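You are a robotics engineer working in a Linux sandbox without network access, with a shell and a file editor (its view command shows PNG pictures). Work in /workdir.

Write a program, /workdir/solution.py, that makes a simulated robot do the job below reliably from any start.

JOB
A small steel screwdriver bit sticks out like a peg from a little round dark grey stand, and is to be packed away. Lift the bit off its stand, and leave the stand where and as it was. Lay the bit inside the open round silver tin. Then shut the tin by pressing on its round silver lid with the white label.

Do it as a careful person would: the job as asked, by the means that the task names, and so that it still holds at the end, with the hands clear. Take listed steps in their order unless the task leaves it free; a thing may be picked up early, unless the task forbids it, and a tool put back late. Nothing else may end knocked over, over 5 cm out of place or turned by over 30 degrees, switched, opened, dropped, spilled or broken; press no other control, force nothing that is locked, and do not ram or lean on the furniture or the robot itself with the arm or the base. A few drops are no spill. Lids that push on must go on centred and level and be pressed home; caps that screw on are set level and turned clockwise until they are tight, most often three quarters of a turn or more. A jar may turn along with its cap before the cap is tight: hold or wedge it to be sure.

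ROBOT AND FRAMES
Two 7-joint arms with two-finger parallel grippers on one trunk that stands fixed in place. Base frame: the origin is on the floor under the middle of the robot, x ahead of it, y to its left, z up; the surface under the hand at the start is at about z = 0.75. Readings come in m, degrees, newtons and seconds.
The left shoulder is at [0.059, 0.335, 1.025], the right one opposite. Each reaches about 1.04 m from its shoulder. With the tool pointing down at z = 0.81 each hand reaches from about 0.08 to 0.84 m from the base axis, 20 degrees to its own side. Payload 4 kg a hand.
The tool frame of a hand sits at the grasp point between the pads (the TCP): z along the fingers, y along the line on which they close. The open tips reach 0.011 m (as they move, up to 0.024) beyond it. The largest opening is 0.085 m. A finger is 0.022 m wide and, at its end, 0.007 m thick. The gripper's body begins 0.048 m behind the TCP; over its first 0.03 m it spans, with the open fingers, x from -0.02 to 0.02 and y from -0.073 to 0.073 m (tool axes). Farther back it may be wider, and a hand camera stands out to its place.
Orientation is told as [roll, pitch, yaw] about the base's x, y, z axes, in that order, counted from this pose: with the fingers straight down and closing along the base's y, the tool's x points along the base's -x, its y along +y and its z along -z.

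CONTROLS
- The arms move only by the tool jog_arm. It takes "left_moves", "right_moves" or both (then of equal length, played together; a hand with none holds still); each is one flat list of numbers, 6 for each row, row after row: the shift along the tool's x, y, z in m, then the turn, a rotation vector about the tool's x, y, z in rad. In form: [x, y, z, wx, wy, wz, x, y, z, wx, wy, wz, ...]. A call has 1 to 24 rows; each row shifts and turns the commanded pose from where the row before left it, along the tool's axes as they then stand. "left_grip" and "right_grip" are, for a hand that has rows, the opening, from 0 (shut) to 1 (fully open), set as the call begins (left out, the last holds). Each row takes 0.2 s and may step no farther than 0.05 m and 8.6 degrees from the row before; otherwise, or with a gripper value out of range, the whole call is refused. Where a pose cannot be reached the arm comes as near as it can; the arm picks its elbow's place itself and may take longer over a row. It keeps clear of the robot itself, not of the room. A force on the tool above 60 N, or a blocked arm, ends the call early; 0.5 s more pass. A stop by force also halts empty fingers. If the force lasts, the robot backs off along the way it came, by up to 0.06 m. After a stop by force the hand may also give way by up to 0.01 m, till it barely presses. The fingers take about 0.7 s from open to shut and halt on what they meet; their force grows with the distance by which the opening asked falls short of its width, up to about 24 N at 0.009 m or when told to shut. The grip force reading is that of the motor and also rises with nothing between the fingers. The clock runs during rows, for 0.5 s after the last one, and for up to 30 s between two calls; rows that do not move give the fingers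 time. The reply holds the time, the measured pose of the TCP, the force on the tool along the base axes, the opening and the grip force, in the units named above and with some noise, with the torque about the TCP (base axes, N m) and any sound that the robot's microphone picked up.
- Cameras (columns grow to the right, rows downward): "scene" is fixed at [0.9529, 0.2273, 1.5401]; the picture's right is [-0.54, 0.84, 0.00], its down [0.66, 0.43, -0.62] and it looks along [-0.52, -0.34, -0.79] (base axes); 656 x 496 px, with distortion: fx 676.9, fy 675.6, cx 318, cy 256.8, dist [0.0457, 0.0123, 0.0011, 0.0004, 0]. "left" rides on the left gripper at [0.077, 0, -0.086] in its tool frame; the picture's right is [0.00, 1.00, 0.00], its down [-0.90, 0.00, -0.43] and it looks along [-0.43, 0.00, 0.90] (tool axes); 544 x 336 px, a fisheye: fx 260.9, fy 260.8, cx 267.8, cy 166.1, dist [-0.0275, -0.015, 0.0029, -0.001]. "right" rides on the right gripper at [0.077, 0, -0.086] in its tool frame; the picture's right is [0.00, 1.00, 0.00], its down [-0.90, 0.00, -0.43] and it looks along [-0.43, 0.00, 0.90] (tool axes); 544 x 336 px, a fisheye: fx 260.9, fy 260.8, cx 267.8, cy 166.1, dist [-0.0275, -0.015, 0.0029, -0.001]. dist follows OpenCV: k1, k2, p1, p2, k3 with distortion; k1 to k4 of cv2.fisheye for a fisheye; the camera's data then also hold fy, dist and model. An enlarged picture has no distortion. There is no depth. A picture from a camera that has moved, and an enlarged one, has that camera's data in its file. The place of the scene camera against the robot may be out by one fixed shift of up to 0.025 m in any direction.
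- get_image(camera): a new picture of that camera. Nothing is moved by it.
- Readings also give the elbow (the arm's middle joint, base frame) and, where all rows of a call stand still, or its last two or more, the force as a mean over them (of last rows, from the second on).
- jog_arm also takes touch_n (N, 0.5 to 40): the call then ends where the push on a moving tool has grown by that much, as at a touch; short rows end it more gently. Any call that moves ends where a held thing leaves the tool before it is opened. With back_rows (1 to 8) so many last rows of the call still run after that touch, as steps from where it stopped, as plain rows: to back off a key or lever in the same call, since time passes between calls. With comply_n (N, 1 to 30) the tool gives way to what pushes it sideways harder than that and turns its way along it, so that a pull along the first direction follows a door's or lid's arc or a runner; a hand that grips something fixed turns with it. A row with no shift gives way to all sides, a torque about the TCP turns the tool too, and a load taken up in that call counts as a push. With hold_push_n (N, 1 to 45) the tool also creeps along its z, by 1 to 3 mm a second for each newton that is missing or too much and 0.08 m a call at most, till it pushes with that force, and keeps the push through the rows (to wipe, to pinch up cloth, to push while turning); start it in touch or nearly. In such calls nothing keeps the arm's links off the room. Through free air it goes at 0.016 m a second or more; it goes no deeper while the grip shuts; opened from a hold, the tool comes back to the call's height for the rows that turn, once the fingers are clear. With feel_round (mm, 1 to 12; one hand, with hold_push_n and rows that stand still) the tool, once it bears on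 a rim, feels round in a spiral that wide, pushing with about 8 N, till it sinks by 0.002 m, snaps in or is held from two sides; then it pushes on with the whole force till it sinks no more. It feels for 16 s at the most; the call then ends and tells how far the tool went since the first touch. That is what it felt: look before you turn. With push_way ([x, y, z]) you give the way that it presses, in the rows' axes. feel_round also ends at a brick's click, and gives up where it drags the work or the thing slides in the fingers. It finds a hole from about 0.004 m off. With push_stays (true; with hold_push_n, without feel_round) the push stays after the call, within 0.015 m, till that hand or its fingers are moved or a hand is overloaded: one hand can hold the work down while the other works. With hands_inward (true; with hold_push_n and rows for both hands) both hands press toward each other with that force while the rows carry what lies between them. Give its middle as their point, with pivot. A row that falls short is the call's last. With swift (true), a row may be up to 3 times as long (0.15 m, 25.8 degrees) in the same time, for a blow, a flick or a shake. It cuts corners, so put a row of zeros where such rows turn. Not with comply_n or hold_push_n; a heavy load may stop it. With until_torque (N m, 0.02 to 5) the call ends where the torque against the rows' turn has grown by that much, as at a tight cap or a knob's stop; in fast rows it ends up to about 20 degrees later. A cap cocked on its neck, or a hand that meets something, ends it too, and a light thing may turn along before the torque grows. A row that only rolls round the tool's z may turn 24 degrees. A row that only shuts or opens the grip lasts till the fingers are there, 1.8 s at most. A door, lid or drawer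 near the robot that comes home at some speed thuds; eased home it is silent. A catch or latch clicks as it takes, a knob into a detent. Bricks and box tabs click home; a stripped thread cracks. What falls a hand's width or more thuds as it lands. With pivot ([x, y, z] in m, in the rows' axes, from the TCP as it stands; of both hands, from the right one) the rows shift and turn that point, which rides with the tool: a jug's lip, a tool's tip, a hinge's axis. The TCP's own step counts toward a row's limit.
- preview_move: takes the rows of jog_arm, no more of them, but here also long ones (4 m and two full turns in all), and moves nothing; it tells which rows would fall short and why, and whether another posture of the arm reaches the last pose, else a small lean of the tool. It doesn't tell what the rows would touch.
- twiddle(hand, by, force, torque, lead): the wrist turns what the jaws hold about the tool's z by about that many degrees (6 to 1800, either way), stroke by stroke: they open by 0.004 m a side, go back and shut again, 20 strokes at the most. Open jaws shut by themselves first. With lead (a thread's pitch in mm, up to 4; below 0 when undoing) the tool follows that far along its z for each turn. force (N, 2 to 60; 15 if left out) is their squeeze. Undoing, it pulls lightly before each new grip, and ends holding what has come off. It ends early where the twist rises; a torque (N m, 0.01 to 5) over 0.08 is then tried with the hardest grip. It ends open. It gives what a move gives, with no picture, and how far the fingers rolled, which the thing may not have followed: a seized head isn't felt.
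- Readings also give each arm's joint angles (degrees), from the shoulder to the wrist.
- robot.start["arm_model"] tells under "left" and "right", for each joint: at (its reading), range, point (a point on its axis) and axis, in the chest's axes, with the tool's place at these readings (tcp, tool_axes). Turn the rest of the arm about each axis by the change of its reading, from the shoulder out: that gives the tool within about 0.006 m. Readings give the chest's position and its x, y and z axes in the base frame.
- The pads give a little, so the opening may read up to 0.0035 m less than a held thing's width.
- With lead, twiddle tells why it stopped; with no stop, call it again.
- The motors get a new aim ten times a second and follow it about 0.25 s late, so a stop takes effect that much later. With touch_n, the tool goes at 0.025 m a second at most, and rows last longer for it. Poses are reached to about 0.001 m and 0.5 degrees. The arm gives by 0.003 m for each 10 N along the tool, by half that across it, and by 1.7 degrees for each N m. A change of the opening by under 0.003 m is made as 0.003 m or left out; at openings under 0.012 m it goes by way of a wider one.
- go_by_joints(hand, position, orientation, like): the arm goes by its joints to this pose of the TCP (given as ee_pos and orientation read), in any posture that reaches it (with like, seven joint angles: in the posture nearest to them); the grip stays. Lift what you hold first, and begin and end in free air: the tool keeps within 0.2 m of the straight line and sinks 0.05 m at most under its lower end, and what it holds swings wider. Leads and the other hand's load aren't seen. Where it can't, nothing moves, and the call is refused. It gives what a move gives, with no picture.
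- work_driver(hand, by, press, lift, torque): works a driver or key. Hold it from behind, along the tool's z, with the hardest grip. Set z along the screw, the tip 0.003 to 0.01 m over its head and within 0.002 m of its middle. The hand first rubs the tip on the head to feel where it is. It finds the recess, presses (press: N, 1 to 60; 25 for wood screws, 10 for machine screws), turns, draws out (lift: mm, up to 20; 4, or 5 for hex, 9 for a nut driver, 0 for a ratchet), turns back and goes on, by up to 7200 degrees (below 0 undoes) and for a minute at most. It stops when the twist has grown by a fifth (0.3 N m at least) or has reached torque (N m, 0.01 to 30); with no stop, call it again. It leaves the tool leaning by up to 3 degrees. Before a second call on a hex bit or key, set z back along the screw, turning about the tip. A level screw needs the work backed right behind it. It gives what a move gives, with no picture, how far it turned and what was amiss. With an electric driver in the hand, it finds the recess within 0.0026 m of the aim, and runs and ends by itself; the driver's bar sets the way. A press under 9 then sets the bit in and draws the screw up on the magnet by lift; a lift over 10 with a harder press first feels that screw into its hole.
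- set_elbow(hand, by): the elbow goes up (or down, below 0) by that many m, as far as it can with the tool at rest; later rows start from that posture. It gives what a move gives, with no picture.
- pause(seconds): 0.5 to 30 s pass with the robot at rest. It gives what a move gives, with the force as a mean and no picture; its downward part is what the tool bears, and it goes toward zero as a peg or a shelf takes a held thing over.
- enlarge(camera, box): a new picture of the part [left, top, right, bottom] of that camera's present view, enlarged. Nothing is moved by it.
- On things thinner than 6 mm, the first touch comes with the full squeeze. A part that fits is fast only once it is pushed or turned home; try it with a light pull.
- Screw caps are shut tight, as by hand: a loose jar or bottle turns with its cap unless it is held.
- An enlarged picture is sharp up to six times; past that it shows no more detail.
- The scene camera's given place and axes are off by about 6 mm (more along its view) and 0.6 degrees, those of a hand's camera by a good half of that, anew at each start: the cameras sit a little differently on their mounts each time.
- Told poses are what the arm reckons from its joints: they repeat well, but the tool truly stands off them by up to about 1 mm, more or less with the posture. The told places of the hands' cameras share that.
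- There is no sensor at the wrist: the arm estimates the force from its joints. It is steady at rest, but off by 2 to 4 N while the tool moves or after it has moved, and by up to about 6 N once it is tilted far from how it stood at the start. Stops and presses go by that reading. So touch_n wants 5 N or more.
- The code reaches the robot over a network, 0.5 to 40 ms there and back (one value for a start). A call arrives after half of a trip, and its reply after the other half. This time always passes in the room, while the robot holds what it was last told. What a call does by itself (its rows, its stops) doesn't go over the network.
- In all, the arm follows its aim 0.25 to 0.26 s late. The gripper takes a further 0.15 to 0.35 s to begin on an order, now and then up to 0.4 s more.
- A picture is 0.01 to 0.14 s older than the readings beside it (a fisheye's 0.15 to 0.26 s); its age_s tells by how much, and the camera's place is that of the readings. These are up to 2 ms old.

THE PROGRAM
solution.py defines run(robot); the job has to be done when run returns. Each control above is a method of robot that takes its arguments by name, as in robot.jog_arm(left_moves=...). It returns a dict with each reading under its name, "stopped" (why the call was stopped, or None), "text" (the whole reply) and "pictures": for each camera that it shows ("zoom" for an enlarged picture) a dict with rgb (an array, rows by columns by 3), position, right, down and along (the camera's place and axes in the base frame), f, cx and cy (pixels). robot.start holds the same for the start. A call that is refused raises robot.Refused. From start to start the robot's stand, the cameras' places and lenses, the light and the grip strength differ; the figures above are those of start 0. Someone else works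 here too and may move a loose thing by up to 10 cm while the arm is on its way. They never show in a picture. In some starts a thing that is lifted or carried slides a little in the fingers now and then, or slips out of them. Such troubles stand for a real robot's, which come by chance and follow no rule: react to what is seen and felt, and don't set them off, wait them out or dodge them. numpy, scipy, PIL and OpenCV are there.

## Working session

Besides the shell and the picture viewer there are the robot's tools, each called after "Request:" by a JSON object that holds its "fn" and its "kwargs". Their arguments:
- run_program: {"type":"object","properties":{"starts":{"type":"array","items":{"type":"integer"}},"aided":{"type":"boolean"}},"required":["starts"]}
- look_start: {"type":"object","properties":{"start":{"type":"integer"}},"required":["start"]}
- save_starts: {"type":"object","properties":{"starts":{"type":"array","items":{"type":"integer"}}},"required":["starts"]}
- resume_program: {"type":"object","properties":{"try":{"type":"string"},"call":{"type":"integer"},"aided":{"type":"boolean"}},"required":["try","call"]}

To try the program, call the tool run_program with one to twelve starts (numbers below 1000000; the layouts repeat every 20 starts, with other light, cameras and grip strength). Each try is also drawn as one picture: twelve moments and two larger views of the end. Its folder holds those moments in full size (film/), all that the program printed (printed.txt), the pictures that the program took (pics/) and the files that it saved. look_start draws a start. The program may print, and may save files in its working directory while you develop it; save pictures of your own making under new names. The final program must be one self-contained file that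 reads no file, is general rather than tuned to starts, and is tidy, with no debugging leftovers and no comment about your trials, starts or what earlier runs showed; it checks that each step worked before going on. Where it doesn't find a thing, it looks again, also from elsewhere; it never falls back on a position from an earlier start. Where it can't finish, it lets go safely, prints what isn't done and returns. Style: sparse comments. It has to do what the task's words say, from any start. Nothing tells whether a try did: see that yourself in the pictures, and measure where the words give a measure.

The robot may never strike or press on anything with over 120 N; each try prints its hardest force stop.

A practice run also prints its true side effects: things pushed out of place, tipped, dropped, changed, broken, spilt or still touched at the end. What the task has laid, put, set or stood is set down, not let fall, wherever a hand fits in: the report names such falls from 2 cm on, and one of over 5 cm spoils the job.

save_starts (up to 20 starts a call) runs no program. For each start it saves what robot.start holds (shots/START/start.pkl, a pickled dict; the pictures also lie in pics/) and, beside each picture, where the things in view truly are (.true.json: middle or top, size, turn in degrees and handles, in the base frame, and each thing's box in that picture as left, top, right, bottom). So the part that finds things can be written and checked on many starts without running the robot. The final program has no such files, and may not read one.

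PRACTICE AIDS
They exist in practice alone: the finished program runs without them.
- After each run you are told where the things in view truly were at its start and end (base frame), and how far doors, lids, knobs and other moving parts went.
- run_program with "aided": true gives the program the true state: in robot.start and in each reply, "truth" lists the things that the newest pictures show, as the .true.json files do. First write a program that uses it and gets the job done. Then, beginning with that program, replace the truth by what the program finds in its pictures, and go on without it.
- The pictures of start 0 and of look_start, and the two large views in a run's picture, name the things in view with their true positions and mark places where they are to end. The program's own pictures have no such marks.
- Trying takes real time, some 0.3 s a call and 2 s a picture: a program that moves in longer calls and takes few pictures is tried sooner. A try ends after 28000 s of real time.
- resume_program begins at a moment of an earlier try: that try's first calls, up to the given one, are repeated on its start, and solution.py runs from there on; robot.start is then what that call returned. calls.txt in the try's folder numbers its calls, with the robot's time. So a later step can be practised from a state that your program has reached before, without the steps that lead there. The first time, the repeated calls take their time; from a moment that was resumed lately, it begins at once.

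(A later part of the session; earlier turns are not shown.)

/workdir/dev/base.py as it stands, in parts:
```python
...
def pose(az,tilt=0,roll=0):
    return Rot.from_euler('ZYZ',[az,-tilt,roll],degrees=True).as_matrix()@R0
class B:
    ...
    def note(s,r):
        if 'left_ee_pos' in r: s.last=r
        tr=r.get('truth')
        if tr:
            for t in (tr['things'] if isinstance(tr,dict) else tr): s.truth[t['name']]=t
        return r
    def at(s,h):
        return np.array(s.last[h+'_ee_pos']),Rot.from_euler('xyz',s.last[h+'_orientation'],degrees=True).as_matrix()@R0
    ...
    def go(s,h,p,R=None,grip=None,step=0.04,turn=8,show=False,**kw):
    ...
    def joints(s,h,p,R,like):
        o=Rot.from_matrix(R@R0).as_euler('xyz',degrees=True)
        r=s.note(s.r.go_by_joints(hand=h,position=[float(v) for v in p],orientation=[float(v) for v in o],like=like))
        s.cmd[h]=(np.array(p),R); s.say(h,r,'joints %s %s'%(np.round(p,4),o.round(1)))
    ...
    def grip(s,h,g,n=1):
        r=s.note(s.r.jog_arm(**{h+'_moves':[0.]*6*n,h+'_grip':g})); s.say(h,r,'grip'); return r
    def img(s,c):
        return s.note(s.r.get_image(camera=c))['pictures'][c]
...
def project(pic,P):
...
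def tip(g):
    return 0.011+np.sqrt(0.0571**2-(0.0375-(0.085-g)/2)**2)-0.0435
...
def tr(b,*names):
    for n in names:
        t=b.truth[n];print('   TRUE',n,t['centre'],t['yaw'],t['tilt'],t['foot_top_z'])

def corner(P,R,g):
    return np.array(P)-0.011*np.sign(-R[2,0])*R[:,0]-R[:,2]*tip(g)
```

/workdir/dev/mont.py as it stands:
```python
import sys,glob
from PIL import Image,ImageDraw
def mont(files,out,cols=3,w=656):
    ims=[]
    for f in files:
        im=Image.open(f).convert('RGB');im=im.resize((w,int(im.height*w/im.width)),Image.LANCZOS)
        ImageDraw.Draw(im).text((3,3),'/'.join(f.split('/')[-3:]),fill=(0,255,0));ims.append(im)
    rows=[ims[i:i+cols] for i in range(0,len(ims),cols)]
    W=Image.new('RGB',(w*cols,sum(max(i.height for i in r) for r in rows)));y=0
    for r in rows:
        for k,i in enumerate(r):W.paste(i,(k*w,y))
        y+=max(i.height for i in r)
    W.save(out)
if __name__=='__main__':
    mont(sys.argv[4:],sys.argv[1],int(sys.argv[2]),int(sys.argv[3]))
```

```bash
cd /workdir; cut -c1-210 runs/007_start1/printed.txt | sed 's/ q \[[^]]*\]//' | head -85;  python3 dev/mont.py pics/m1.png 5 390 runs/007_start1/pics/*zoom*.png
```

```text
go [ 0.7827 -0.0546  0.9034] left 40.5 [0.783, -0.0544, 0.9042] [0.0, 63.0, 133.2] F [1.8, -1.8, 1.8] gap 0.0449 0.1 None [] []
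joints [0.58 0.25 0.95] [ 0.  0. 90.] left 45.2 [0.5799, 0.2499, 0.9504] [0.1, 0.0, 90.2] F [1.8, 0.1, -0.7] gap 0.0449 0.0 None [] []
go [ 0.7493 -0.0762  0.8235] right 47.7 [0.7494, -0.0767, 0.8241] [28.1, -0.1, -59.8] F [-1.0, 0.3, -0.5] gap 0.0027 32.2 None [] []
go [0.6609 0.0166 0.8186] right 50.2 [0.6612, 0.0162, 0.819] [-0.3, -22.0, 10.1] F [0.2, 1.1, -0.8] gap 0.0027 32.1 None [] []
   TRUE spares tin [0.68, 0.02, 0.761] -90.0 0 [0.75, 0.772]
   TRUE cross bit [0.682, 0.02, 0.798] 69.0 62 [0.79, 0.807]
go [0.6609 0.0166 0.7846] right 52.2 [0.6606, 0.0166, 0.7847] [-0.2, -22.0, 10.0] F [0.1, 1.8, -0.7] gap 0.0027 32.8 None [] []
   TRUE spares tin [0.68, 0.02, 0.761] -90.0 0 [0.75, 0.772]
   TRUE cross bit [0.682, 0.02, 0.764] 69.0 62 [0.755, 0.773]
go [0.6609 0.0166 0.7816] right 53.5 [0.6607, 0.0165, 0.781] [-0.2, -22.0, 9.9] F [0.5, 1.5, -0.9] gap 0.0027 32.3 None [] []
   TRUE spares tin [0.68, 0.02, 0.761] -90.0 0 [0.75, 0.772]
   TRUE cross bit [0.682, 0.02, 0.76] 68.0 62 [0.752, 0.769]
go [0.6609 0.0166 0.7796] right 54.7 [0.6609, 0.0167, 0.7803] [-0.2, -22.1, 9.9] F [0.3, 1.2, 0.8] gap 0.0027 32.5 None [] []
   TRUE spares tin [0.68, 0.02, 0.761] -90.0 0 [0.75, 0.772]
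   TRUE cross bit [0.682, 0.02, 0.76] 68.0 62 [0.751, 0.768]
go [0.6609 0.0166 0.7776] right 55.8 [0.6608, 0.0169, 0.7799] [-0.2, -22.2, 9.9] F [-0.3, 1.0, 2.0] gap 0.0027 32.4 None [] []
   TRUE spares tin [0.68, 0.02, 0.761] -90.0 0 [0.75, 0.772]
   TRUE cross bit [0.682, 0.02, 0.76] 67.0 64 [0.751, 0.768]
go [0.6609 0.0166 0.7756] right 56.9 [0.6609, 0.0172, 0.7783] [-0.1, -22.1, 10.0] F [-0.4, 1.9, 2.6] gap 0.0027 33.1 None [] []
   TRUE spares tin [0.68, 0.02, 0.761] -90.0 0 [0.75, 0.772]
   TRUE cross bit [0.682, 0.021, 0.759] 67.0 70 [0.751, 0.766]
grip right 58.7 [0.6614, 0.0175, 0.7786] [-0.1, -22.1, 10.0] F [1.1, 1.7, 2.9] gap 0.0129 0.0 None [] []
   TRUE spares tin [0.679, 0.02, 0.761] -90.0 0 [0.75, 0.772]
   TRUE cross bit [0.679, 0.017, 0.754] -79.0 90 [0.751, 0.757]
go [0.6609 0.0166 0.8486] right 60.8 [0.6604, 0.0164, 0.8493] [-0.1, -22.0, 9.9] F [0.1, 0.8, -1.3] gap 0.0129 0.0 None [] []
grip right 62.5 [0.6605, 0.0165, 0.8493] [-0.1, -22.0, 9.9] F [0.2, 0.9, -1.1] gap 0.0 30.1 None [] []
grip right 64.7 [0.6605, 0.0165, 0.8493] [-0.1, -22.0, 9.9] F [0.2, 0.8, -1.1] gap 0.0853 0.0 None [] []
   TRUE spares tin [0.677, 0.019, 0.761] -90.0 0 [0.75, 0.772]
   TRUE cross bit [0.678, 0.016, 0.754] -79.0 90 [0.751, 0.757]
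go [ 0.5  -0.25  0.95] right 67.0 [0.4998, -0.2504, 0.9507] [0.1, -0.4, 0.4] F [0.3, 0.1, 0.6] gap 0.0853 0.0 None [] []
go [0.64  0.13  0.834] left 68.5 [0.6405, 0.1303, 0.8336] [0.2, -0.1, 90.2] F [1.9, 0.6, 0.1] gap 0.0847 0.1 None [] []
   TRUE tin lid [0.64, 0.13, 0.754] -90.0 0 [0.75, 0.758]
go [0.64   0.13   0.7782] left 69.7 [0.6401, 0.1298, 0.7783] [0.1, 0.0, 90.2] F [0.3, 1.1, 0.1] gap 0.0847 0.0 None [] []
go [0.64   0.13   0.7682] left 71.0 [0.6392, 0.1302, 0.7675] [0.2, 0.0, 90.2] F [0.9, 0.2, -0.4] gap 0.0847 0.0 None [] []
grip left 72.1 [0.64, 0.1302, 0.7687] [0.2, 0.0, 90.2] F [1.4, -0.7, 0.6] gap 0.0673 32.8 None [] []
   TRUE tin lid [0.64, 0.13, 0.754] -90.0 0 [0.75, 0.758]
go [0.64   0.13   0.8002] left 74.0 [0.6402, 0.1301, 0.8009] [0.2, 0.0, 90.2] F [0.9, 1.4, -1.4] gap 0.0673 32.8 None [] []
   TRUE tin lid [0.641, 0.13, 0.786] -90.0 0 [0.782, 0.79]
go [0.6762 0.0891 0.8002] left 75.8 [0.6752, 0.0896, 0.8003] [0.2, 0.0, 90.2] F [1.6, 0.9, -1.4] gap 0.0673 32.9 None [] []
go [0.6762 0.0191 0.7962] left 77.9 [0.6762, 0.0192, 0.7968] [0.3, 0.0, 90.2] F [1.6, 1.1, -0.3] gap 0.0673 32.8 None [] []
   TRUE tin lid [0.677, 0.019, 0.782] -90.0 0 [0.778, 0.786]
   TRUE spares tin [0.677, 0.019, 0.761] -90.0 0 [0.75, 0.772]
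go [0.6762 0.0191 0.7922] left 79.5 [0.6761, 0.0187, 0.7919] [0.2, 0.0, 90.2] F [1.3, 0.1, -1.4] gap 0.0673 32.5 None [] []
   TRUE tin lid [0.677, 0.019, 0.777] -90.0 0 [0.773, 0.781]
   TRUE spares tin [0.677, 0.019, 0.761] -90.0 0 [0.75, 0.772]
go [0.6762 0.0191 0.7902] left 80.6 [0.676, 0.0187, 0.7898] [0.2, 0.0, 90.2] F [1.2, 0.8, -0.6] gap 0.0673 32.7 None [] []
   TRUE tin lid [0.677, 0.019, 0.775] -90.0 0 [0.771, 0.779]
   TRUE spares tin [0.677, 0.019, 0.761] -90.0 0 [0.75, 0.772]
go [0.6762 0.0191 0.7892] left 81.6 [0.6763, 0.0187, 0.7892] [0.2, 0.0, 90.2] F [2.2, 0.9, -0.1] gap 0.0673 32.3 None [] []
   TRUE tin lid [0.677, 0.019, 0.774] -90.0 0 [0.771, 0.778]
   TRUE spares tin [0.677, 0.019, 0.761] -90.0 0 [0.75, 0.772]
go [0.6762 0.0191 0.7882] left 82.5 [0.676, 0.0189, 0.7878] [0.2, 0.0, 90.2] F [2.8, 0.5, 0.4] gap 0.0673 32.7 None [] []
   TRUE tin lid [0.677, 0.019, 0.773] -90.0 0 [0.769, 0.777]
   TRUE spares tin [0.677, 0.019, 0.761] -90.0 0 [0.75, 0.772]
go [0.6762 0.0191 0.7872] left 83.4 [0.6761, 0.0189, 0.7869] [0.2, 0.0, 90.2] F [2.9, 0.0, 0.3] gap 0.0673 32.4 None [] []
   TRUE tin lid [0.677, 0.019, 0.772] -90.0 0 [0.768, 0.776]
   TRUE spares tin [0.676, 0.019, 0.761] -90.0 0 [0.75, 0.772]
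go [0.6762 0.0191 0.7862] left 84.3 [0.6761, 0.0189, 0.7869] [0.2, 0.0, 90.2] F [2.9, 0.0, 0.3] gap 0.0673 33.1 None [] []
   TRUE tin lid [0.676, 0.019, 0.772] -90.0 0 [0.768, 0.776]
   TRUE spares tin [0.676, 0.019, 0.761] -90.0 0 [0.75, 0.772]
go [0.6762 0.0191 0.7842] left 85.5 [0.6763, 0.0189, 0.7859] [0.2, 0.0, 90.2] F [2.3, -0.1, 1.7] gap 0.0673 32.5 None [] []
   TRUE tin lid [0.677, 0.019, 0.771] -90.0 0 [0.767, 0.775]
   TRUE spares tin [0.676, 0.019, 0.761] -90.0 0 [0.75, 0.772]
go [0.6762 0.0191 0.7822] left 86.6 [0.6765, 0.0186, 0.7858] [0.2, 0.0, 90.2] F [1.4, 0.2, 4.4] gap 0.0673 33.5 None [] []
   TRUE tin lid [0.677, 0.019, 0.771] -90.0 0 [0.767, 0.775]
   TRUE spares tin [0.676, 0.019, 0.761] -90.0 0 [0.75, 0.772]
go [0.6762 0.0191 0.7802] left 87.7 [0.6764, 0.0186, 0.7858] [0.1, 0.1, 90.2] F [1.8, -0.1, 6.3] gap 0.0673 32.5 None [] []
   TRUE tin lid [0.677, 0.019, 0.771] -90.0 0 [0.767, 0.775]
   TRUE spares tin [0.676, 0.019, 0.761] -90.0 0 [0.75, 0.772]
go [0.6762 0.0191 0.7782] left 88.8 [0.6766, 0.0185, 0.7856] [0.0, 0.1, 90.2] F [0.8, 0.2, 8.8] gap 0.0673 32.7 None [] []
   TRUE tin lid [0.677, 0.019, 0.771] -90.0 0 [0.767, 0.775]
   TRUE spares tin [0.676, 0.019, 0.761] -90.0 0 [0.75, 0.772]
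go [0.6762 0.0191 0.7762] left 90.1 [0.6766, 0.0182, 0.7845] [0.2, 0.0, 90.2] F [-0.4, 1.1, 12.4] gap 0.0673 32.7 None [] ['heard: snap']
   TRUE tin lid [0.677, 0.019, 0.77] -90.0 0 [0.766, 0.774]
   TRUE spares tin [0.677, 0.019, 0.761] -90.0 0 [0.75, 0.772]
go [0.6762 0.0191 0.7872] left 91.8 [0.6758, 0.0188, 0.7861] [0.3, 0.0, 90.2] F [0.6, -0.1, 0.3] gap 0.0673 32.7 None [] []
grip left 93.3 [0.6758, 0.0188, 0.7862] [0.2, 0.0, 90.2] F [0.5, -0.2, 0.5] gap 0.0853 0.0 None [] []
go [0.6762 0.0191 0.8362] left 94.2 [0.6759, 0.0183, 0.8358] [0.2, 0.1, 90.2] F [1.5, 0.6, 0.2] gap 0.0853 0.2 None [] []
   TRUE tin lid [0.676, 0.019, 0.77] -90.0 0 [0.766, 0.774]
   TRUE spares tin [0.676, 0.019, 0.761] -90.0 0 [0.75, 0.772]
grip left 96.6 [0.6761, 0.0186, 0.8353] [0.2, 0.0, 90.2] F [-0.9, 0.4, -0.9] gap 0.0088 0.0 None [] []
go [0.677  0.019  0.8076] left 97.5 [0.6768, 0.0187, 0.807] [0.2, 0.0, 90.2] F [1.8, -0.3, 1.2] gap 0.0088 0.0 None [] []
go [0.677  0.019  0.7946] left 100.8 [0.6767, 0.0186, 0.7977] [0.2, 0.1, 90.2] F [1.0, 0.6, 5.0] gap 0.0092 0.1 None [] []
push left 103.3 [0.6777, 0.0184, 0.7977] [-0.1, 0.2, 90.2] F [-2.0, 2.7, 15.1] gap 0.0092 1.5 None [] []
   TRUE tin lid [0.677, 0.019, 0.77] -90.0 0 [0.766, 0.774]
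```

View /workdir/pics/m1.png

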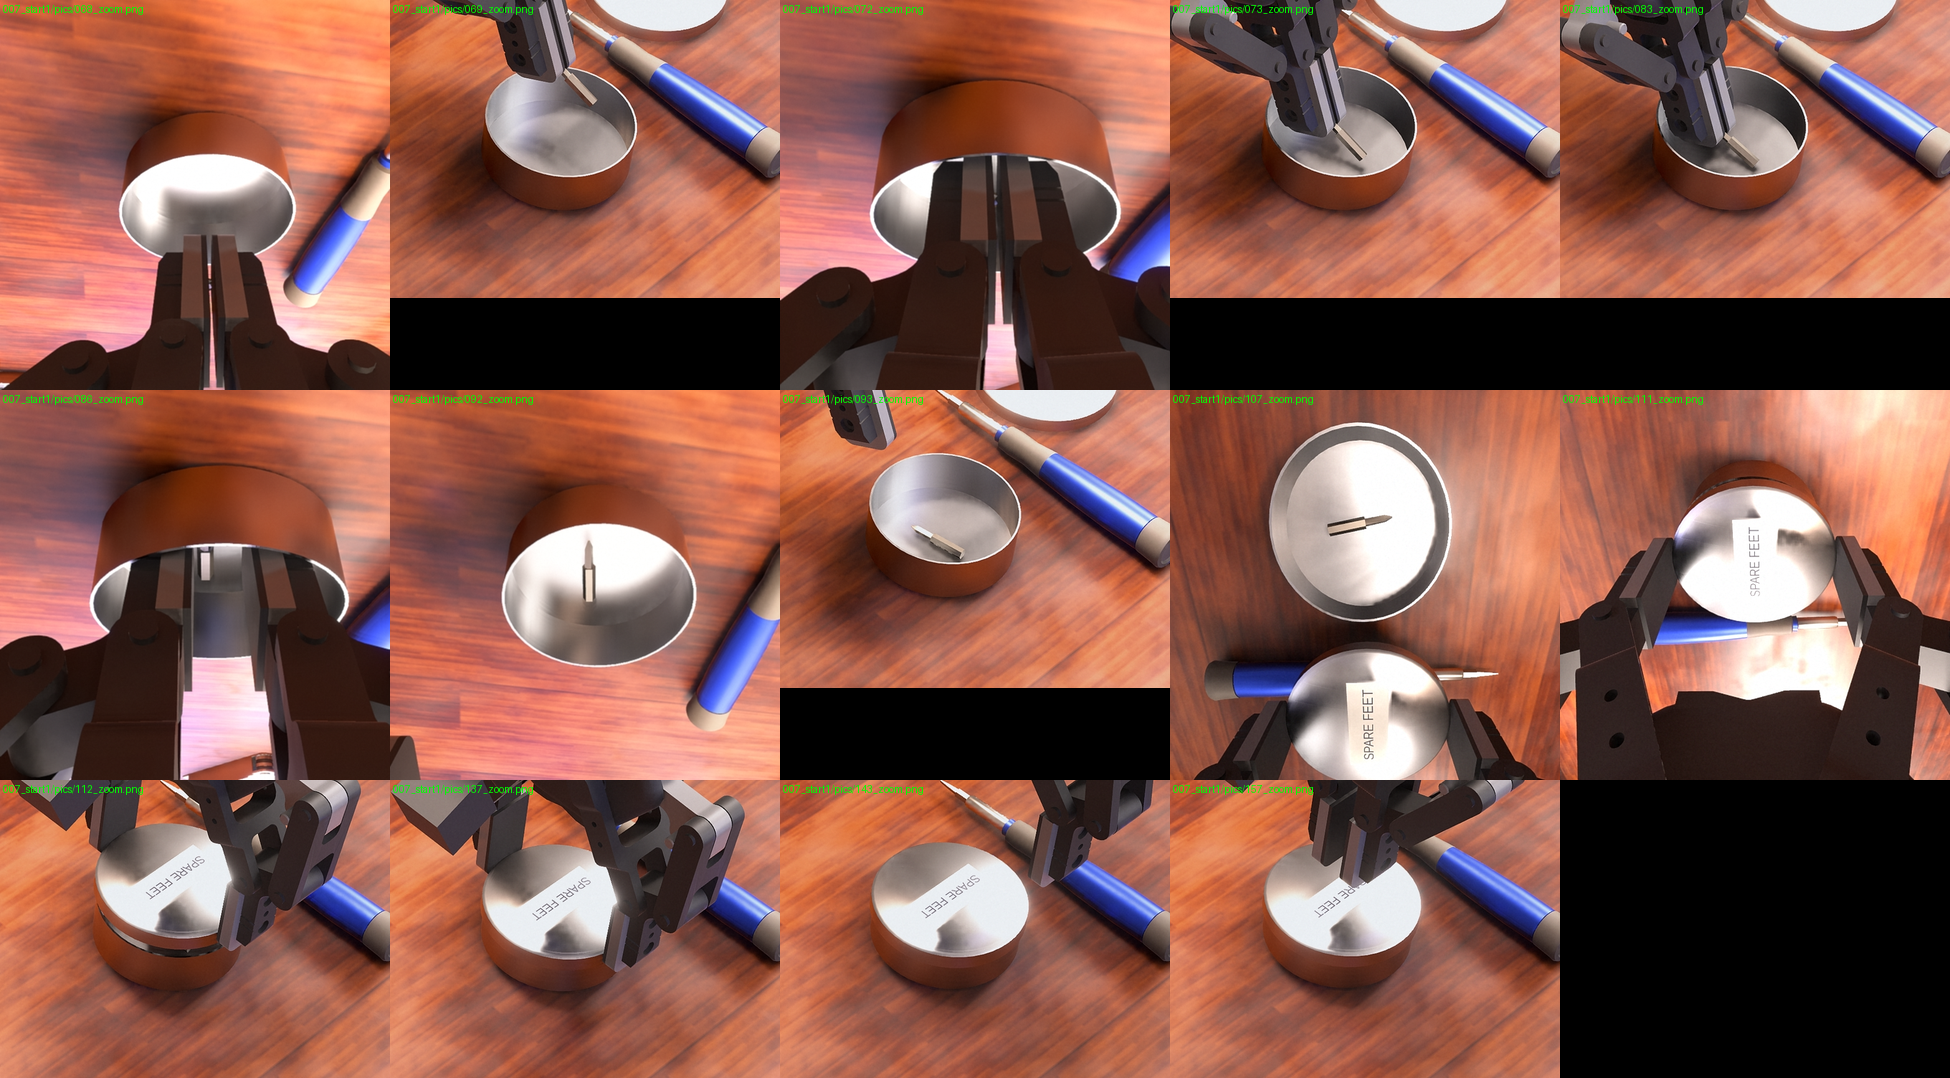

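```bash
cd /workdir; grep -n " 77.9\| 75.8" runs/007_start1/calls.txt; cat dev/base.py > solution.py; cat >> solution.py <<'E'
def run(robot):
    b=B(robot);h='left'
    p=b.img(h);tr(b,'tin lid','spares tin')
    P,R=b.at(h)
    for off in [(0.001,0),(0,0.0015),(-0.002,0),(0,-0.0025),(0.003,0),(0,0.004)]:
        T=np.array(b.truth['spares tin']['centre']);Lh=np.array(b.truth['tin lid']['centre'])-b.at(h)[0]
        Q=np.array([T[0]-Lh[0]+off[0],T[1]-Lh[1]+off[1],P[2]])
        print('OFFSET',off)
        b.go(h,Q,R,step=0.003)
        p=b.img(h);tr(b,'tin lid','spares tin')
        for dz in (9,14):
            b.go(h,Q-[0,0,dz/1000],R,step=0.001)
            p=b.img(h);tr(b,'tin lid','spares tin')
        b.go(h,Q,R,step=0.002)
        p=b.img(h);tr(b,'tin lid','spares tin')
E
```

```text
91:91 75.8 s jog_arm
92:92 75.8 s get_image
93:93 75.8 s enlarge
94:94 77.9 s jog_arm
95:95 77.9 s get_image
96:96 77.9 s enlarge
```

Request:
{"fn": "resume_program", "kwargs": {"try": "007_start1", "call": 95, "aided": true}}

```text
start 1: the program ran to its end; ended at 121 s after 49 calls; force stops 0; side effects: tin/cap is still touched; picture: runs/008_start1/film.png
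truly, at the start (base frame, m): bit stand middle [0.875, -0.15, 0.758], turned -90.0 degrees; cross bit middle [0.875, -0.15, 0.771], turned -90.0 degrees; spares tin middle [0.68, 0.02, 0.761], turned -90.0 degrees; tin lid middle [0.64, 0.13, 0.754], turned -90.0 degrees; lens cap middle [0.833, 0.267, 0.822], turned -78.0 degrees; precision screwdriver middle [0.69, 0.084, 0.757], turned 83.0 degrees; focus ring middle [0.842, 0.269, 0.822], turned to 20.0 degrees (shut 0.0, open 120.0); tilt foot middle [0.876, 0.344, 0.857], turned -77.0 degrees
truly, at the end (base frame, m): bit stand middle [0.876, -0.149, 0.758], turned -90.0 degrees; spares tin middle [0.677, 0.02, 0.761], turned -89.0 degrees; tin lid middle [0.677, 0.024, 0.781], turned -90.0 degrees; precision screwdriver middle [0.69, 0.084, 0.757], turned 83.0 degrees; lens cap middle [0.833, 0.267, 0.822], turned -78.0 degrees; mounting screw middle [0.943, -0.091, 0.758], turned 49.0 degrees; mounting screw middle [0.951, -0.072, 0.758], turned -86.0 degrees; focus ring middle [0.842, 0.269, 0.822], turned to 20.0 degrees (shut 0.0, open 120.0); outer pliers handle middle [0.979, 0.085, 0.756], turned to -0.0 degrees (shut 0.0, open 172.0); mounting screw middle [0.969, -0.08, 0.758], turned -130.0 degrees; mounting screw middle [0.96, -0.1, 0.758], turned -21.0 degrees; screw dish middle [0.965, -0.095, 0.756], turned -86.0 degrees; cross-head screwdriver middle [0.504, -0.5, 0.761], turned -90.0 degrees; inner pliers handle middle [0.985, 0.098, 0.756], turned to -0.0 degrees (shut 0.0, open 172.0); folding pliers middle [0.997, 0.082, 0.756], turned -115.0 degrees; pliers jaw middle [1.004, 0.086, 0.756], turned to 0.0 degrees (shut 0.0, open 25.0)
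truly, parts that move: focus ring turns from 0 (shut) to 120 (open) degrees: 20 at the start, 20 to 20 on the way, 20 at the end; outer pliers handle turns from 0 (shut) to 172 (open) degrees: -0 at the start, -0 to -0 on the way, -0 at the end; inner pliers handle turns from 0 (shut) to 172 (open) degrees: -0 at the start, -0 to -0 on the way, -0 at the end; pliers jaw turns from 0 (shut) to 25 (open) degrees: 0 at the start, 0 to 0 on the way, 0 at the end
tin lid [0.676, 0.017, 0.781] -90.0 1 [0.777, 0.785]
   TRUE spares tin [0.677, 0.02, 0.761] -89.0 0 [0.75, 0.772]
OFFSET (0.003, 0)
go [0.6796 0.0195 0.7965] left 107.4 [0.6791, 0.0195, 0.7955] [-0.1, 0.0, 90.2] F [0.7, 1.1, -0.6] gap 0.0673 32.5 q [21.0, 69.0, -20.9, 36.9, 20.1, 76.2, 56.1] None [] []
   TRUE tin lid [0.68, 0.02, 0.781] -90.0 1 [0.777, 0.786]
   TRUE spares tin [0.677, 0.02, 0.761] -89.0 0 [0.75, 0.772]
go [0.6796 0.0195 0.7875] left 109.9 [0.6801, 0.0186, 0.7902] [-0.2, 0.3, 90.2] F [0.6, 0.1, 5.0] gap 0.0673 33.0 q [20.9, 69.3, -21.0, 37.2, 20.0, 75.3, 56.1] None [] []
   TRUE tin lid [0.681, 0.019, 0.776] -90.0 0 [0.772, 0.78]
   TRUE spares tin [0.677, 0.019, 0.761] -89.0 0 [0.75, 0.772]
go [0.6796 0.0195 0.7825] left 111.6 [0.6817, 0.0189, 0.79] [-0.3, 0.4, 90.2] F [0.9, 0.6, 10.0] gap 0.0673 32.5 q [20.9, 69.5, -20.9, 36.8, 20.0, 75.4, 56.2] None [] []
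   TRUE tin lid [0.682, 0.019, 0.776] -90.0 0 [0.772, 0.78]
   TRUE spares tin [0.679, 0.019, 0.761] -89.0 0 [0.75, 0.772]
go [0.6796 0.0195 0.7965] left 113.8 [0.6793, 0.0196, 0.7957] [-0.1, 0.0, 90.2] F [2.5, 1.0, -2.1] gap 0.0673 32.3 q [21.0, 69.0, -20.8, 36.9, 20.0, 76.2, 56.1] None [] []
   TRUE tin lid [0.68, 0.02, 0.781] -90.0 1 [0.777, 0.786]
   TRUE spares tin [0.677, 0.02, 0.761] -89.0 0 [0.75, 0.772]
OFFSET (0, 0.004)
go [0.6763 0.0236 0.7965] left 114.7 [0.6767, 0.0233, 0.7957] [-0.1, 0.0, 90.2] F [0.7, 0.6, -0.7] gap 0.0673 32.7 q [20.5, 68.1, -20.9, 39.0, 20.0, 75.0, 55.9] None [] []
   TRUE tin lid [0.677, 0.024, 0.782] -90.0 1 [0.777, 0.786]
   TRUE spares tin [0.677, 0.02, 0.761] -89.0 0 [0.75, 0.772]
go [0.6763 0.0236 0.7875] left 117.2 [0.6768, 0.023, 0.79] [-0.3, 0.3, 90.1] F [0.7, 1.2, 4.4] gap 0.0673 32.4 q [20.4, 68.3, -20.9, 39.7, 20.0, 74.0, 55.9] None [] []
   TRUE tin lid [0.677, 0.023, 0.776] -90.0 0 [0.772, 0.78]
   TRUE spares tin [0.677, 0.019, 0.761] -89.0 0 [0.75, 0.772]
go [0.6763 0.0236 0.7825] left 119.0 [0.6774, 0.0228, 0.7898] [-0.2, 0.4, 90.1] F [-0.2, 1.8, 9.9] gap 0.0673 32.2 q [20.4, 68.6, -20.9, 39.2, 19.9, 74.2, 56.0] None [] []
   TRUE tin lid [0.678, 0.023, 0.776] -90.0 0 [0.772, 0.78]
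   TRUE spares tin [0.678, 0.019, 0.761] -89.0 0 [0.75, 0.772]
go [0.6763 0.0236 0.7965] left 121.1 [0.6761, 0.0238, 0.7956] [-0.1, 0.0, 90.2] F [1.7, 0.5, -1.4] gap 0.0673 32.2 q [20.5, 68.0, -20.8, 39.2, 20.0, 74.9, 55.9] None [] []
   TRUE tin lid [0.677, 0.024, 0.781] -90.0 0 [0.777, 0.786]
   TRUE spares tin [0.677, 0.02, 0.761] -89.0 0 [0.75, 0.772]
```

```bash
cd /workdir; cut -c1-230 runs/008_start1/printed.txt | sed 's/ q \[[^]]*\]//' | head -85
```

```text
   TRUE tin lid [0.677, 0.019, 0.782] -90.0 0 [0.778, 0.786]
   TRUE spares tin [0.677, 0.019, 0.761] -90.0 0 [0.75, 0.772]
OFFSET (0.001, 0)
go [0.6771 0.0189 0.7965] left 78.7 [0.6769, 0.0184, 0.7961] [0.2, 0.0, 90.2] F [0.7, 0.4, -1.0] gap 0.0673 32.6 None [] []
   TRUE tin lid [0.677, 0.018, 0.781] -90.0 0 [0.778, 0.785]
   TRUE spares tin [0.677, 0.019, 0.761] -90.0 0 [0.75, 0.772]
go [0.6771 0.0189 0.7875] left 81.2 [0.6772, 0.0185, 0.7868] [0.2, 0.0, 90.2] F [1.2, -0.2, 0.7] gap 0.0673 32.2 None [] []
   TRUE tin lid [0.678, 0.019, 0.772] -90.0 0 [0.768, 0.776]
   TRUE spares tin [0.678, 0.019, 0.761] -90.0 0 [0.75, 0.772]
go [0.6771 0.0189 0.7825] left 82.9 [0.6778, 0.0182, 0.7856] [0.1, 0.1, 90.2] F [1.9, -0.8, 4.8] gap 0.0673 32.1 None [] []
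   TRUE tin lid [0.678, 0.019, 0.771] -90.0 0 [0.767, 0.775]
   TRUE spares tin [0.678, 0.019, 0.761] -90.0 0 [0.75, 0.772]
go [0.6771 0.0189 0.7965] left 85.0 [0.6769, 0.0189, 0.7966] [0.2, 0.0, 90.2] F [-0.2, 1.0, -2.4] gap 0.0673 32.2 None [] []
   TRUE tin lid [0.677, 0.019, 0.782] -90.0 0 [0.778, 0.786]
   TRUE spares tin [0.677, 0.019, 0.761] -90.0 0 [0.75, 0.772]
OFFSET (0, 0.0015)
go [0.6769 0.0204 0.7965] left 85.8 [0.6766, 0.0207, 0.7966] [0.2, 0.0, 90.2] F [0.1, 0.6, -0.5] gap 0.0673 32.6 None [] []
   TRUE tin lid [0.677, 0.021, 0.782] -90.0 0 [0.778, 0.786]
   TRUE spares tin [0.677, 0.019, 0.761] -90.0 0 [0.75, 0.772]
go [0.6769 0.0204 0.7875] left 88.3 [0.6771, 0.0199, 0.7903] [0.2, 0.3, 90.2] F [0.4, -0.2, 4.3] gap 0.0673 32.6 None [] []
   TRUE tin lid [0.678, 0.02, 0.776] -90.0 0 [0.771, 0.78]
   TRUE spares tin [0.677, 0.019, 0.761] -90.0 1 [0.75, 0.773]
go [0.6769 0.0204 0.7825] left 90.0 [0.6773, 0.0192, 0.7892] [0.0, 0.5, 90.1] F [-0.1, 0.7, 8.6] gap 0.0673 33.4 None [] []
   TRUE tin lid [0.678, 0.019, 0.775] -90.0 3 [0.769, 0.78]
   TRUE spares tin [0.677, 0.018, 0.762] -90.0 2 [0.749, 0.775]
go [0.6769 0.0204 0.7965] left 92.2 [0.677, 0.0201, 0.7961] [-0.1, 0.0, 90.2] F [1.0, -0.2, -0.3] gap 0.0673 32.7 None [] []
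   TRUE tin lid [0.677, 0.02, 0.782] -90.0 3 [0.776, 0.787]
   TRUE spares tin [0.677, 0.019, 0.761] -90.0 0 [0.75, 0.772]
OFFSET (-0.002, 0)
go [0.675  0.0191 0.7965] left 92.9 [0.6747, 0.0192, 0.7961] [-0.1, 0.0, 90.2] F [0.7, 1.8, -0.9] gap 0.0673 32.6 None [] []
   TRUE tin lid [0.675, 0.019, 0.782] -90.0 3 [0.776, 0.787]
   TRUE spares tin [0.677, 0.019, 0.761] -90.0 0 [0.75, 0.772]
go [0.675  0.0191 0.7875] left 95.5 [0.6765, 0.0194, 0.7909] [-0.5, -0.2, 90.3] F [-0.5, 1.2, 5.8] gap 0.0673 32.2 None [] []
   TRUE tin lid [0.677, 0.02, 0.776] -90.0 3 [0.77, 0.782]
   TRUE spares tin [0.678, 0.02, 0.763] -90.0 4 [0.749, 0.777]
go [0.675  0.0191 0.7825] left 97.2 [0.677, 0.0189, 0.79] [-1.0, -0.2, 90.3] F [0.8, 1.1, 9.2] gap 0.0673 32.4 None [] []
   TRUE tin lid [0.678, 0.019, 0.776] -90.0 2 [0.77, 0.781]
   TRUE spares tin [0.678, 0.019, 0.763] -90.0 4 [0.749, 0.777]
go [0.675  0.0191 0.7965] left 99.3 [0.675, 0.0189, 0.7963] [-0.1, 0.0, 90.2] F [1.0, 1.3, -1.2] gap 0.0673 32.8 None [] []
   TRUE tin lid [0.676, 0.019, 0.782] -90.0 2 [0.777, 0.787]
   TRUE spares tin [0.677, 0.019, 0.761] -89.0 0 [0.75, 0.772]
OFFSET (0, -0.0025)
go [0.676  0.0164 0.7965] left 100.0 [0.6755, 0.0166, 0.7953] [-0.1, 0.0, 90.2] F [2.1, 1.7, -1.8] gap 0.0673 31.8 None [] []
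   TRUE tin lid [0.676, 0.017, 0.781] -90.0 2 [0.776, 0.786]
   TRUE spares tin [0.677, 0.019, 0.761] -89.0 0 [0.75, 0.772]
go [0.676  0.0164 0.7875] left 102.6 [0.6763, 0.0166, 0.7909] [-0.1, -0.2, 90.2] F [-1.4, 2.2, 5.8] gap 0.0673 32.5 None [] []
   TRUE tin lid [0.677, 0.017, 0.776] -90.0 1 [0.772, 0.781]
   TRUE spares tin [0.677, 0.019, 0.761] -89.0 0 [0.75, 0.772]
go [0.676  0.0164 0.7825] left 104.3 [0.6768, 0.0159, 0.7896] [-0.3, -0.1, 90.2] F [-0.7, 1.5, 9.3] gap 0.0673 33.0 None [] []
   TRUE tin lid [0.677, 0.016, 0.775] -90.0 1 [0.771, 0.78]
   TRUE spares tin [0.678, 0.019, 0.761] -89.0 0 [0.75, 0.772]
go [0.676  0.0164 0.7965] left 106.5 [0.6756, 0.0165, 0.7953] [-0.1, 0.0, 90.2] F [1.3, 1.1, -1.7] gap 0.0673 32.2 None [] []
   TRUE tin lid [0.676, 0.017, 0.781] -90.0 1 [0.777, 0.785]
   TRUE spares tin [0.677, 0.02, 0.761] -89.0 0 [0.75, 0.772]
OFFSET (0.003, 0)
go [0.6796 0.0195 0.7965] left 107.4 [0.6791, 0.0195, 0.7955] [-0.1, 0.0, 90.2] F [0.7, 1.1, -0.6] gap 0.0673 32.5 None [] []
   TRUE tin lid [0.68, 0.02, 0.781] -90.0 1 [0.777, 0.786]
   TRUE spares tin [0.677, 0.02, 0.761] -89.0 0 [0.75, 0.772]
go [0.6796 0.0195 0.7875] left 109.9 [0.6801, 0.0186, 0.7902] [-0.2, 0.3, 90.2] F [0.6, 0.1, 5.0] gap 0.0673 33.0 None [] []
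   TRUE tin lid [0.681, 0.019, 0.776] -90.0 0 [0.772, 0.78]
   TRUE spares tin [0.677, 0.019, 0.761] -89.0 0 [0.75, 0.772]
go [0.6796 0.0195 0.7825] left 111.6 [0.6817, 0.0189, 0.79] [-0.3, 0.4, 90.2] F [0.9, 0.6, 10.0] gap 0.0673 32.5 None [] []
   TRUE tin lid [0.682, 0.019, 0.776] -90.0 0 [0.772, 0.78]
   TRUE spares tin [0.679, 0.019, 0.761] -89.0 0 [0.75, 0.772]
go [0.6796 0.0195 0.7965] left 113.8 [0.6793, 0.0196, 0.7957] [-0.1, 0.0, 90.2] F [2.5, 1.0, -2.1] gap 0.0673 32.3 None [] []
   TRUE tin lid [0.68, 0.02, 0.781] -90.0 1 [0.777, 0.786]
   TRUE spares tin [0.677, 0.02, 0.761] -89.0 0 [0.75, 0.772]
OFFSET (0, 0.004)
go [0.6763 0.0236 0.7965] left 114.7 [0.6767, 0.0233, 0.7957] [-0.1, 0.0, 90.2] F [0.7, 0.6, -0.7] gap 0.0673 32.7 None [] []
   TRUE tin lid [0.677, 0.024, 0.782] -90.0 1 [0.777, 0.786]
   TRUE spares tin [0.677, 0.02, 0.761] -89.0 0 [0.75, 0.772]
go [0.6763 0.0236 0.7875] left 117.2 [0.6768, 0.023, 0.79] [-0.3, 0.3, 90.1] F [0.7, 1.2, 4.4] gap 0.0673 32.4 None [] []
   TRUE tin lid [0.677, 0.023, 0.776] -90.0 0 [0.772, 0.78]
   TRUE spares tin [0.677, 0.019, 0.761] -89.0 0 [0.75, 0.772]
go [0.6763 0.0236 0.7825] left 119.0 [0.6774, 0.0228, 0.7898] [-0.2, 0.4, 90.1] F [-0.2, 1.8, 9.9] gap 0.0673 32.2 None [] []
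   TRUE tin lid [0.678, 0.023, 0.776] -90.0 0 [0.772, 0.78]
   TRUE spares tin [0.678, 0.019, 0.761] -89.0 0 [0.75, 0.772]
go [0.6763 0.0236 0.7965] left 121.1 [0.6761, 0.0238, 0.7956] [-0.1, 0.0, 90.2] F [1.7, 0.5, -1.4] gap 0.0673 32.2 None [] []
   TRUE tin lid [0.677, 0.024, 0.781] -90.0 0 [0.777, 0.786]
   TRUE spares tin [0.677, 0.02, 0.761] -89.0 0 [0.75, 0.772]
```

```bash
cd /workdir; cat dev/base.py > solution.py; cat >> solution.py <<'E'
SH={'left':np.array([.059,.335]),'right':np.array([.059,-.335])}
def radial(h,P):
    d=np.array(P[:2])-SH[h];return np.degrees(np.arctan2(d[1],d[0]))
def u(a):return np.array([np.cos(np.radians(a)),np.sin(np.radians(a)),0])
LOG=[]
def run(robot):
    try: job(robot)
    finally: pickle.dump(LOG,open('log.pkl','wb'))
def job(robot):
    b=B(robot)
    C=lambda n:np.array(b.truth[n]['centre'])
    names=['bit stand','cross bit','spares tin','tin lid']
    seen={n:C(n) for n in names if n in b.truth}
    def snap(h,tag,name=None,rad=None,full=True):
        b.note(robot.pause(seconds=0.5))
        p=b.img(h);z=None
        if name:
            P=C(name)+[0,0,0.011 if name=='spares tin' else 0]
            half=int(np.clip(260*rad/np.linalg.norm(P-p['position']),45,165))
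            uu=np.clip(project(p,P)[0],[half,half],[544-half,336-half])
            z=b.note(robot.enlarge(camera=h,box=[int(uu[0]-half),int(uu[1]-half),int(uu[0]+half),int(uu[1]+half)]))['pictures']['zoom']
        LOG.append(dict(tag=tag,h=h,pic=p,zoom=z,at=b.at(h),gap=b.last[h+'_finger_gap'],truth={n:dict(b.truth[n]) for n in names if n in b.truth}))
        for n in names:
            if n in b.truth:
                if n in seen and np.linalg.norm(seen[n]-C(n))>0.004:print('   MOVED',tag,n,seen[n],C(n),b.truth[n]['tilt'],b.truth[n]['yaw'])
                seen[n]=C(n)
    def aim(h,P,R,dist,off=0):
        d=R@Rot.from_euler('y',off,degrees=True).apply([-0.43,0,0.903])
        return np.array(P)-d*dist-R@[0.077,0,-0.086]
    def calib(h):
        a=radial(h,C('spares tin'));sg=1 if h=='right' else -1
        like=[20,60,-25,60,20,45,0]
        for i,(az,tilt,roll,dist,off) in enumerate([(a,25,180,0.18,0),(a,25,180,0.16,20),(a,25,-90*sg,0.18,0),(a-25*sg,25,-10*sg,0.21,0),(a,50,180,0.19,0)]):
            R=pose(az,tilt,roll);T=C('spares tin')+[0,0,0.011]
            P=aim(h,T,R,dist,off)
            if i==0:b.joints(h,P+[0,0,0.08],R,like)
            if i==4:
                Rm=pose(a,35,-90*sg);b.go(h,aim(h,T,Rm,0.2),Rm)
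            b.go(h,P,R)
            snap(h,'cal%d'%i,'spares tin',0.045)
            if i==0:
                z=b.note(robot.enlarge(camera=h,box=[140,170,400,300]))['pictures']['zoom'];LOG.append(dict(tag='fing',h=h,zoom=z,at=b.at(h),gap=b.last[h+'_finger_gap']))
    S=C('bit stand')
    if b.at('left')[0][1]<0.25: b.go('left',[0.45,0.3,1.0],None)
    calib('right')
    al=radial('left',S)-14;Rl=pose(al,63,180);Rr=pose(al+97,40,180)
    PR=corner([S[0],S[1],0.774],Rr,0.004)
    b.go('right',PR-0.05*Rr[:,2]+[0,0,0.04],Rr)
    snap('right','standR','bit stand',0.025)
    b.go('right',PR-0.12*Rr[:,2]+[0,0,0.06],Rr)
    calib('left')
    h='left'
    for k in range(3):
        S=C('bit stand');al=radial('left',S)-14;Rl=pose(al,63,180);Rr=pose(al+97,40,180)
        PL=corner([S[0],S[1],0.752],Rl,0.028);PR=corner([S[0],S[1],0.774],Rr,0.004)
        b.go(h,PL-0.04*Rl[:,2]+[0,0,0.04],Rl,grip=0.045/0.085)
        snap(h,'stand0','bit stand',0.025)
        if np.linalg.norm(C('bit stand')-S)>0.003:continue
        b.go(h,PL+[0,0,0.006],Rl,step=0.01)
        snap(h,'stand1','bit stand',0.025)
        if np.linalg.norm(C('bit stand')-S)<0.003:break
        b.go(h,PL+[0,0,0.05],Rl,step=0.01)
    b.go(h,PL,Rl,step=0.002)
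    b.grip(h,0)
    snap(h,'stand2','bit stand',0.025)
    h='right'
    b.go(h,PR+[0,0,0.04]-0.02*Rr[:,2],Rr,grip=0.013/0.085)
    b.go(h,PR+[0,0,0.015],Rr,step=0.01)
    snap(h,'bit0','bit stand',0.025)
    b.go(h,PR,Rr,step=0.003)
    b.grip(h,0)
    b.go(h,PR+[0,0,0.005],Rr,step=0.001)
    b.go(h,PR+[0,0,0.018],Rr,step=0.002)
    b.grip('left',0.045/0.085,4)
    b.go('left',PL-0.06*Rl[:,2]+[0,0,0.01],Rl,step=0.01)
    snap('left','stand3','bit stand',0.025)
    b.go('left',PL-0.22*Rl[:,2]+[0,0.08,0.04],Rl)
    at=lambda P,R:np.array(P)-R@[-0.011,0,tip(0.004)]
    T=C('spares tin');a=radial(h,T)-22
    E=np.r_[S[:2],0.795];M=np.r_[T[:2],0.795]+0.009*u(a)
    R1=pose(a+20,28,-90);R2=pose(a,25,0)
    b.go(h,at((E+M)/2,R1),R1,step=0.02)
    b.go(h,at(M-0.04*u(a),R2),R2,step=0.02)
    snap(h,'lay0','spares tin',0.045)
    T=C('spares tin');M=np.r_[T[:2],0.795]+0.009*u(a)
    b.go(h,at(M,R2),R2,step=0.02)
    snap(h,'lay1','spares tin',0.045)
    M[2]=0.766;b.go(h,at(M,R2),R2,step=0.005)
    M[2]=0.7595;b.go(h,at(M,R2),R2,step=0.001)
    b.grip(h,0.013/0.085,4)
    M[2]=0.80;b.go(h,at(M,R2),R2,step=0.01)
    R=pose(a+20,25,-90);b.go(h,aim(h,T,R,0.18),R,grip=1)
    snap(h,'laid','spares tin',0.045);tr(b,'cross bit','spares tin','bit stand')
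    b.go(h,[0.5,-0.3,0.95],R)
    h='left'
    R=pose(-75,25,180)
    for k in range(3):
        L=C('tin lid');G=corner(np.r_[L[:2],0.7515]-0.0015*u(-75),R,0.067)
        b.go(h,G+[0,0,0.08],R,grip=1)
        snap(h,'lid0','tin lid',0.045)
        if np.linalg.norm(C('tin lid')-L)>0.003:continue
        b.go(h,G+[0,0,0.02],R,step=0.02)
        snap(h,'lid1','tin lid',0.045)
        if np.linalg.norm(C('tin lid')-L)<0.003:break
    b.go(h,G,R,step=0.004)
    b.grip(h,0.058/0.085)
    snap(h,'lid2','tin lid',0.045)
    b.go(h,G+[0,0,0.03],R,step=0.006)
    T=C('spares tin');a=radial(h,T)-25;R=pose(a,25,180)
    P=corner(np.r_[T[:2],0.7515+0.03]-0.0015*u(a),R,0.067)
    b.go(h,P-0.075*u(a),R,step=0.015)
    snap(h,'put0','spares tin',0.045)
    T=C('spares tin');P=corner(np.r_[T[:2],0.7515+0.026]-0.0015*u(a),R,0.067)
    b.go(h,P,R,step=0.015)
    snap(h,'put1','tin lid',0.045);tr(b,'tin lid','spares tin')
    P[:2]=b.at(h)[0][:2]+(C('spares tin')-C('tin lid'))[:2]
    b.go(h,P-[0,0,0.012],R,step=0.001)
    snap(h,'put2','tin lid',0.045);tr(b,'tin lid','spares tin')
    b.grip(h,1,3)
    b.go(h,P+[0,0,0.04],R)
    snap(h,'put3','tin lid',0.045);tr(b,'tin lid','spares tin')
    b.grip(h,0.15,4)
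    T=C('spares tin');Q=corner(np.r_[T[:2],0.775],R,0.012)
    b.go(h,Q+[0,0,0.006],R)
    for d in (0.004,0.008,0.012,0.016,0.02,0.025,0.03):
        r=b.go(h,Q-[0,0,d],R,step=0.002)
        if 'snap' in r['text']:break
    b.go(h,Q+[0,0,0.01],R,step=0.005)
    b.go(h,Q+[0,0,0.06],R,grip=1)
    snap(h,'shut','tin lid',0.045);tr(b,'tin lid','spares tin')
    print(robot.preview_move(left_moves=[0,0,0.01,0,0,0,0.4,0.3,0,0,0,0])['text'] if 0 else '')
    r=robot.preview_move(left_moves=[0,0,-0.01,0,0,0,0.4,0.3,0,0,0,0]);print({k:v for k,v in r.items() if k!='pictures'})
    r=robot.preview_move(left_moves=[0,0,-0.01,0,0,0]);print({k:v for k,v in r.items() if k!='pictures'})
E
```

```text
(no output)
```

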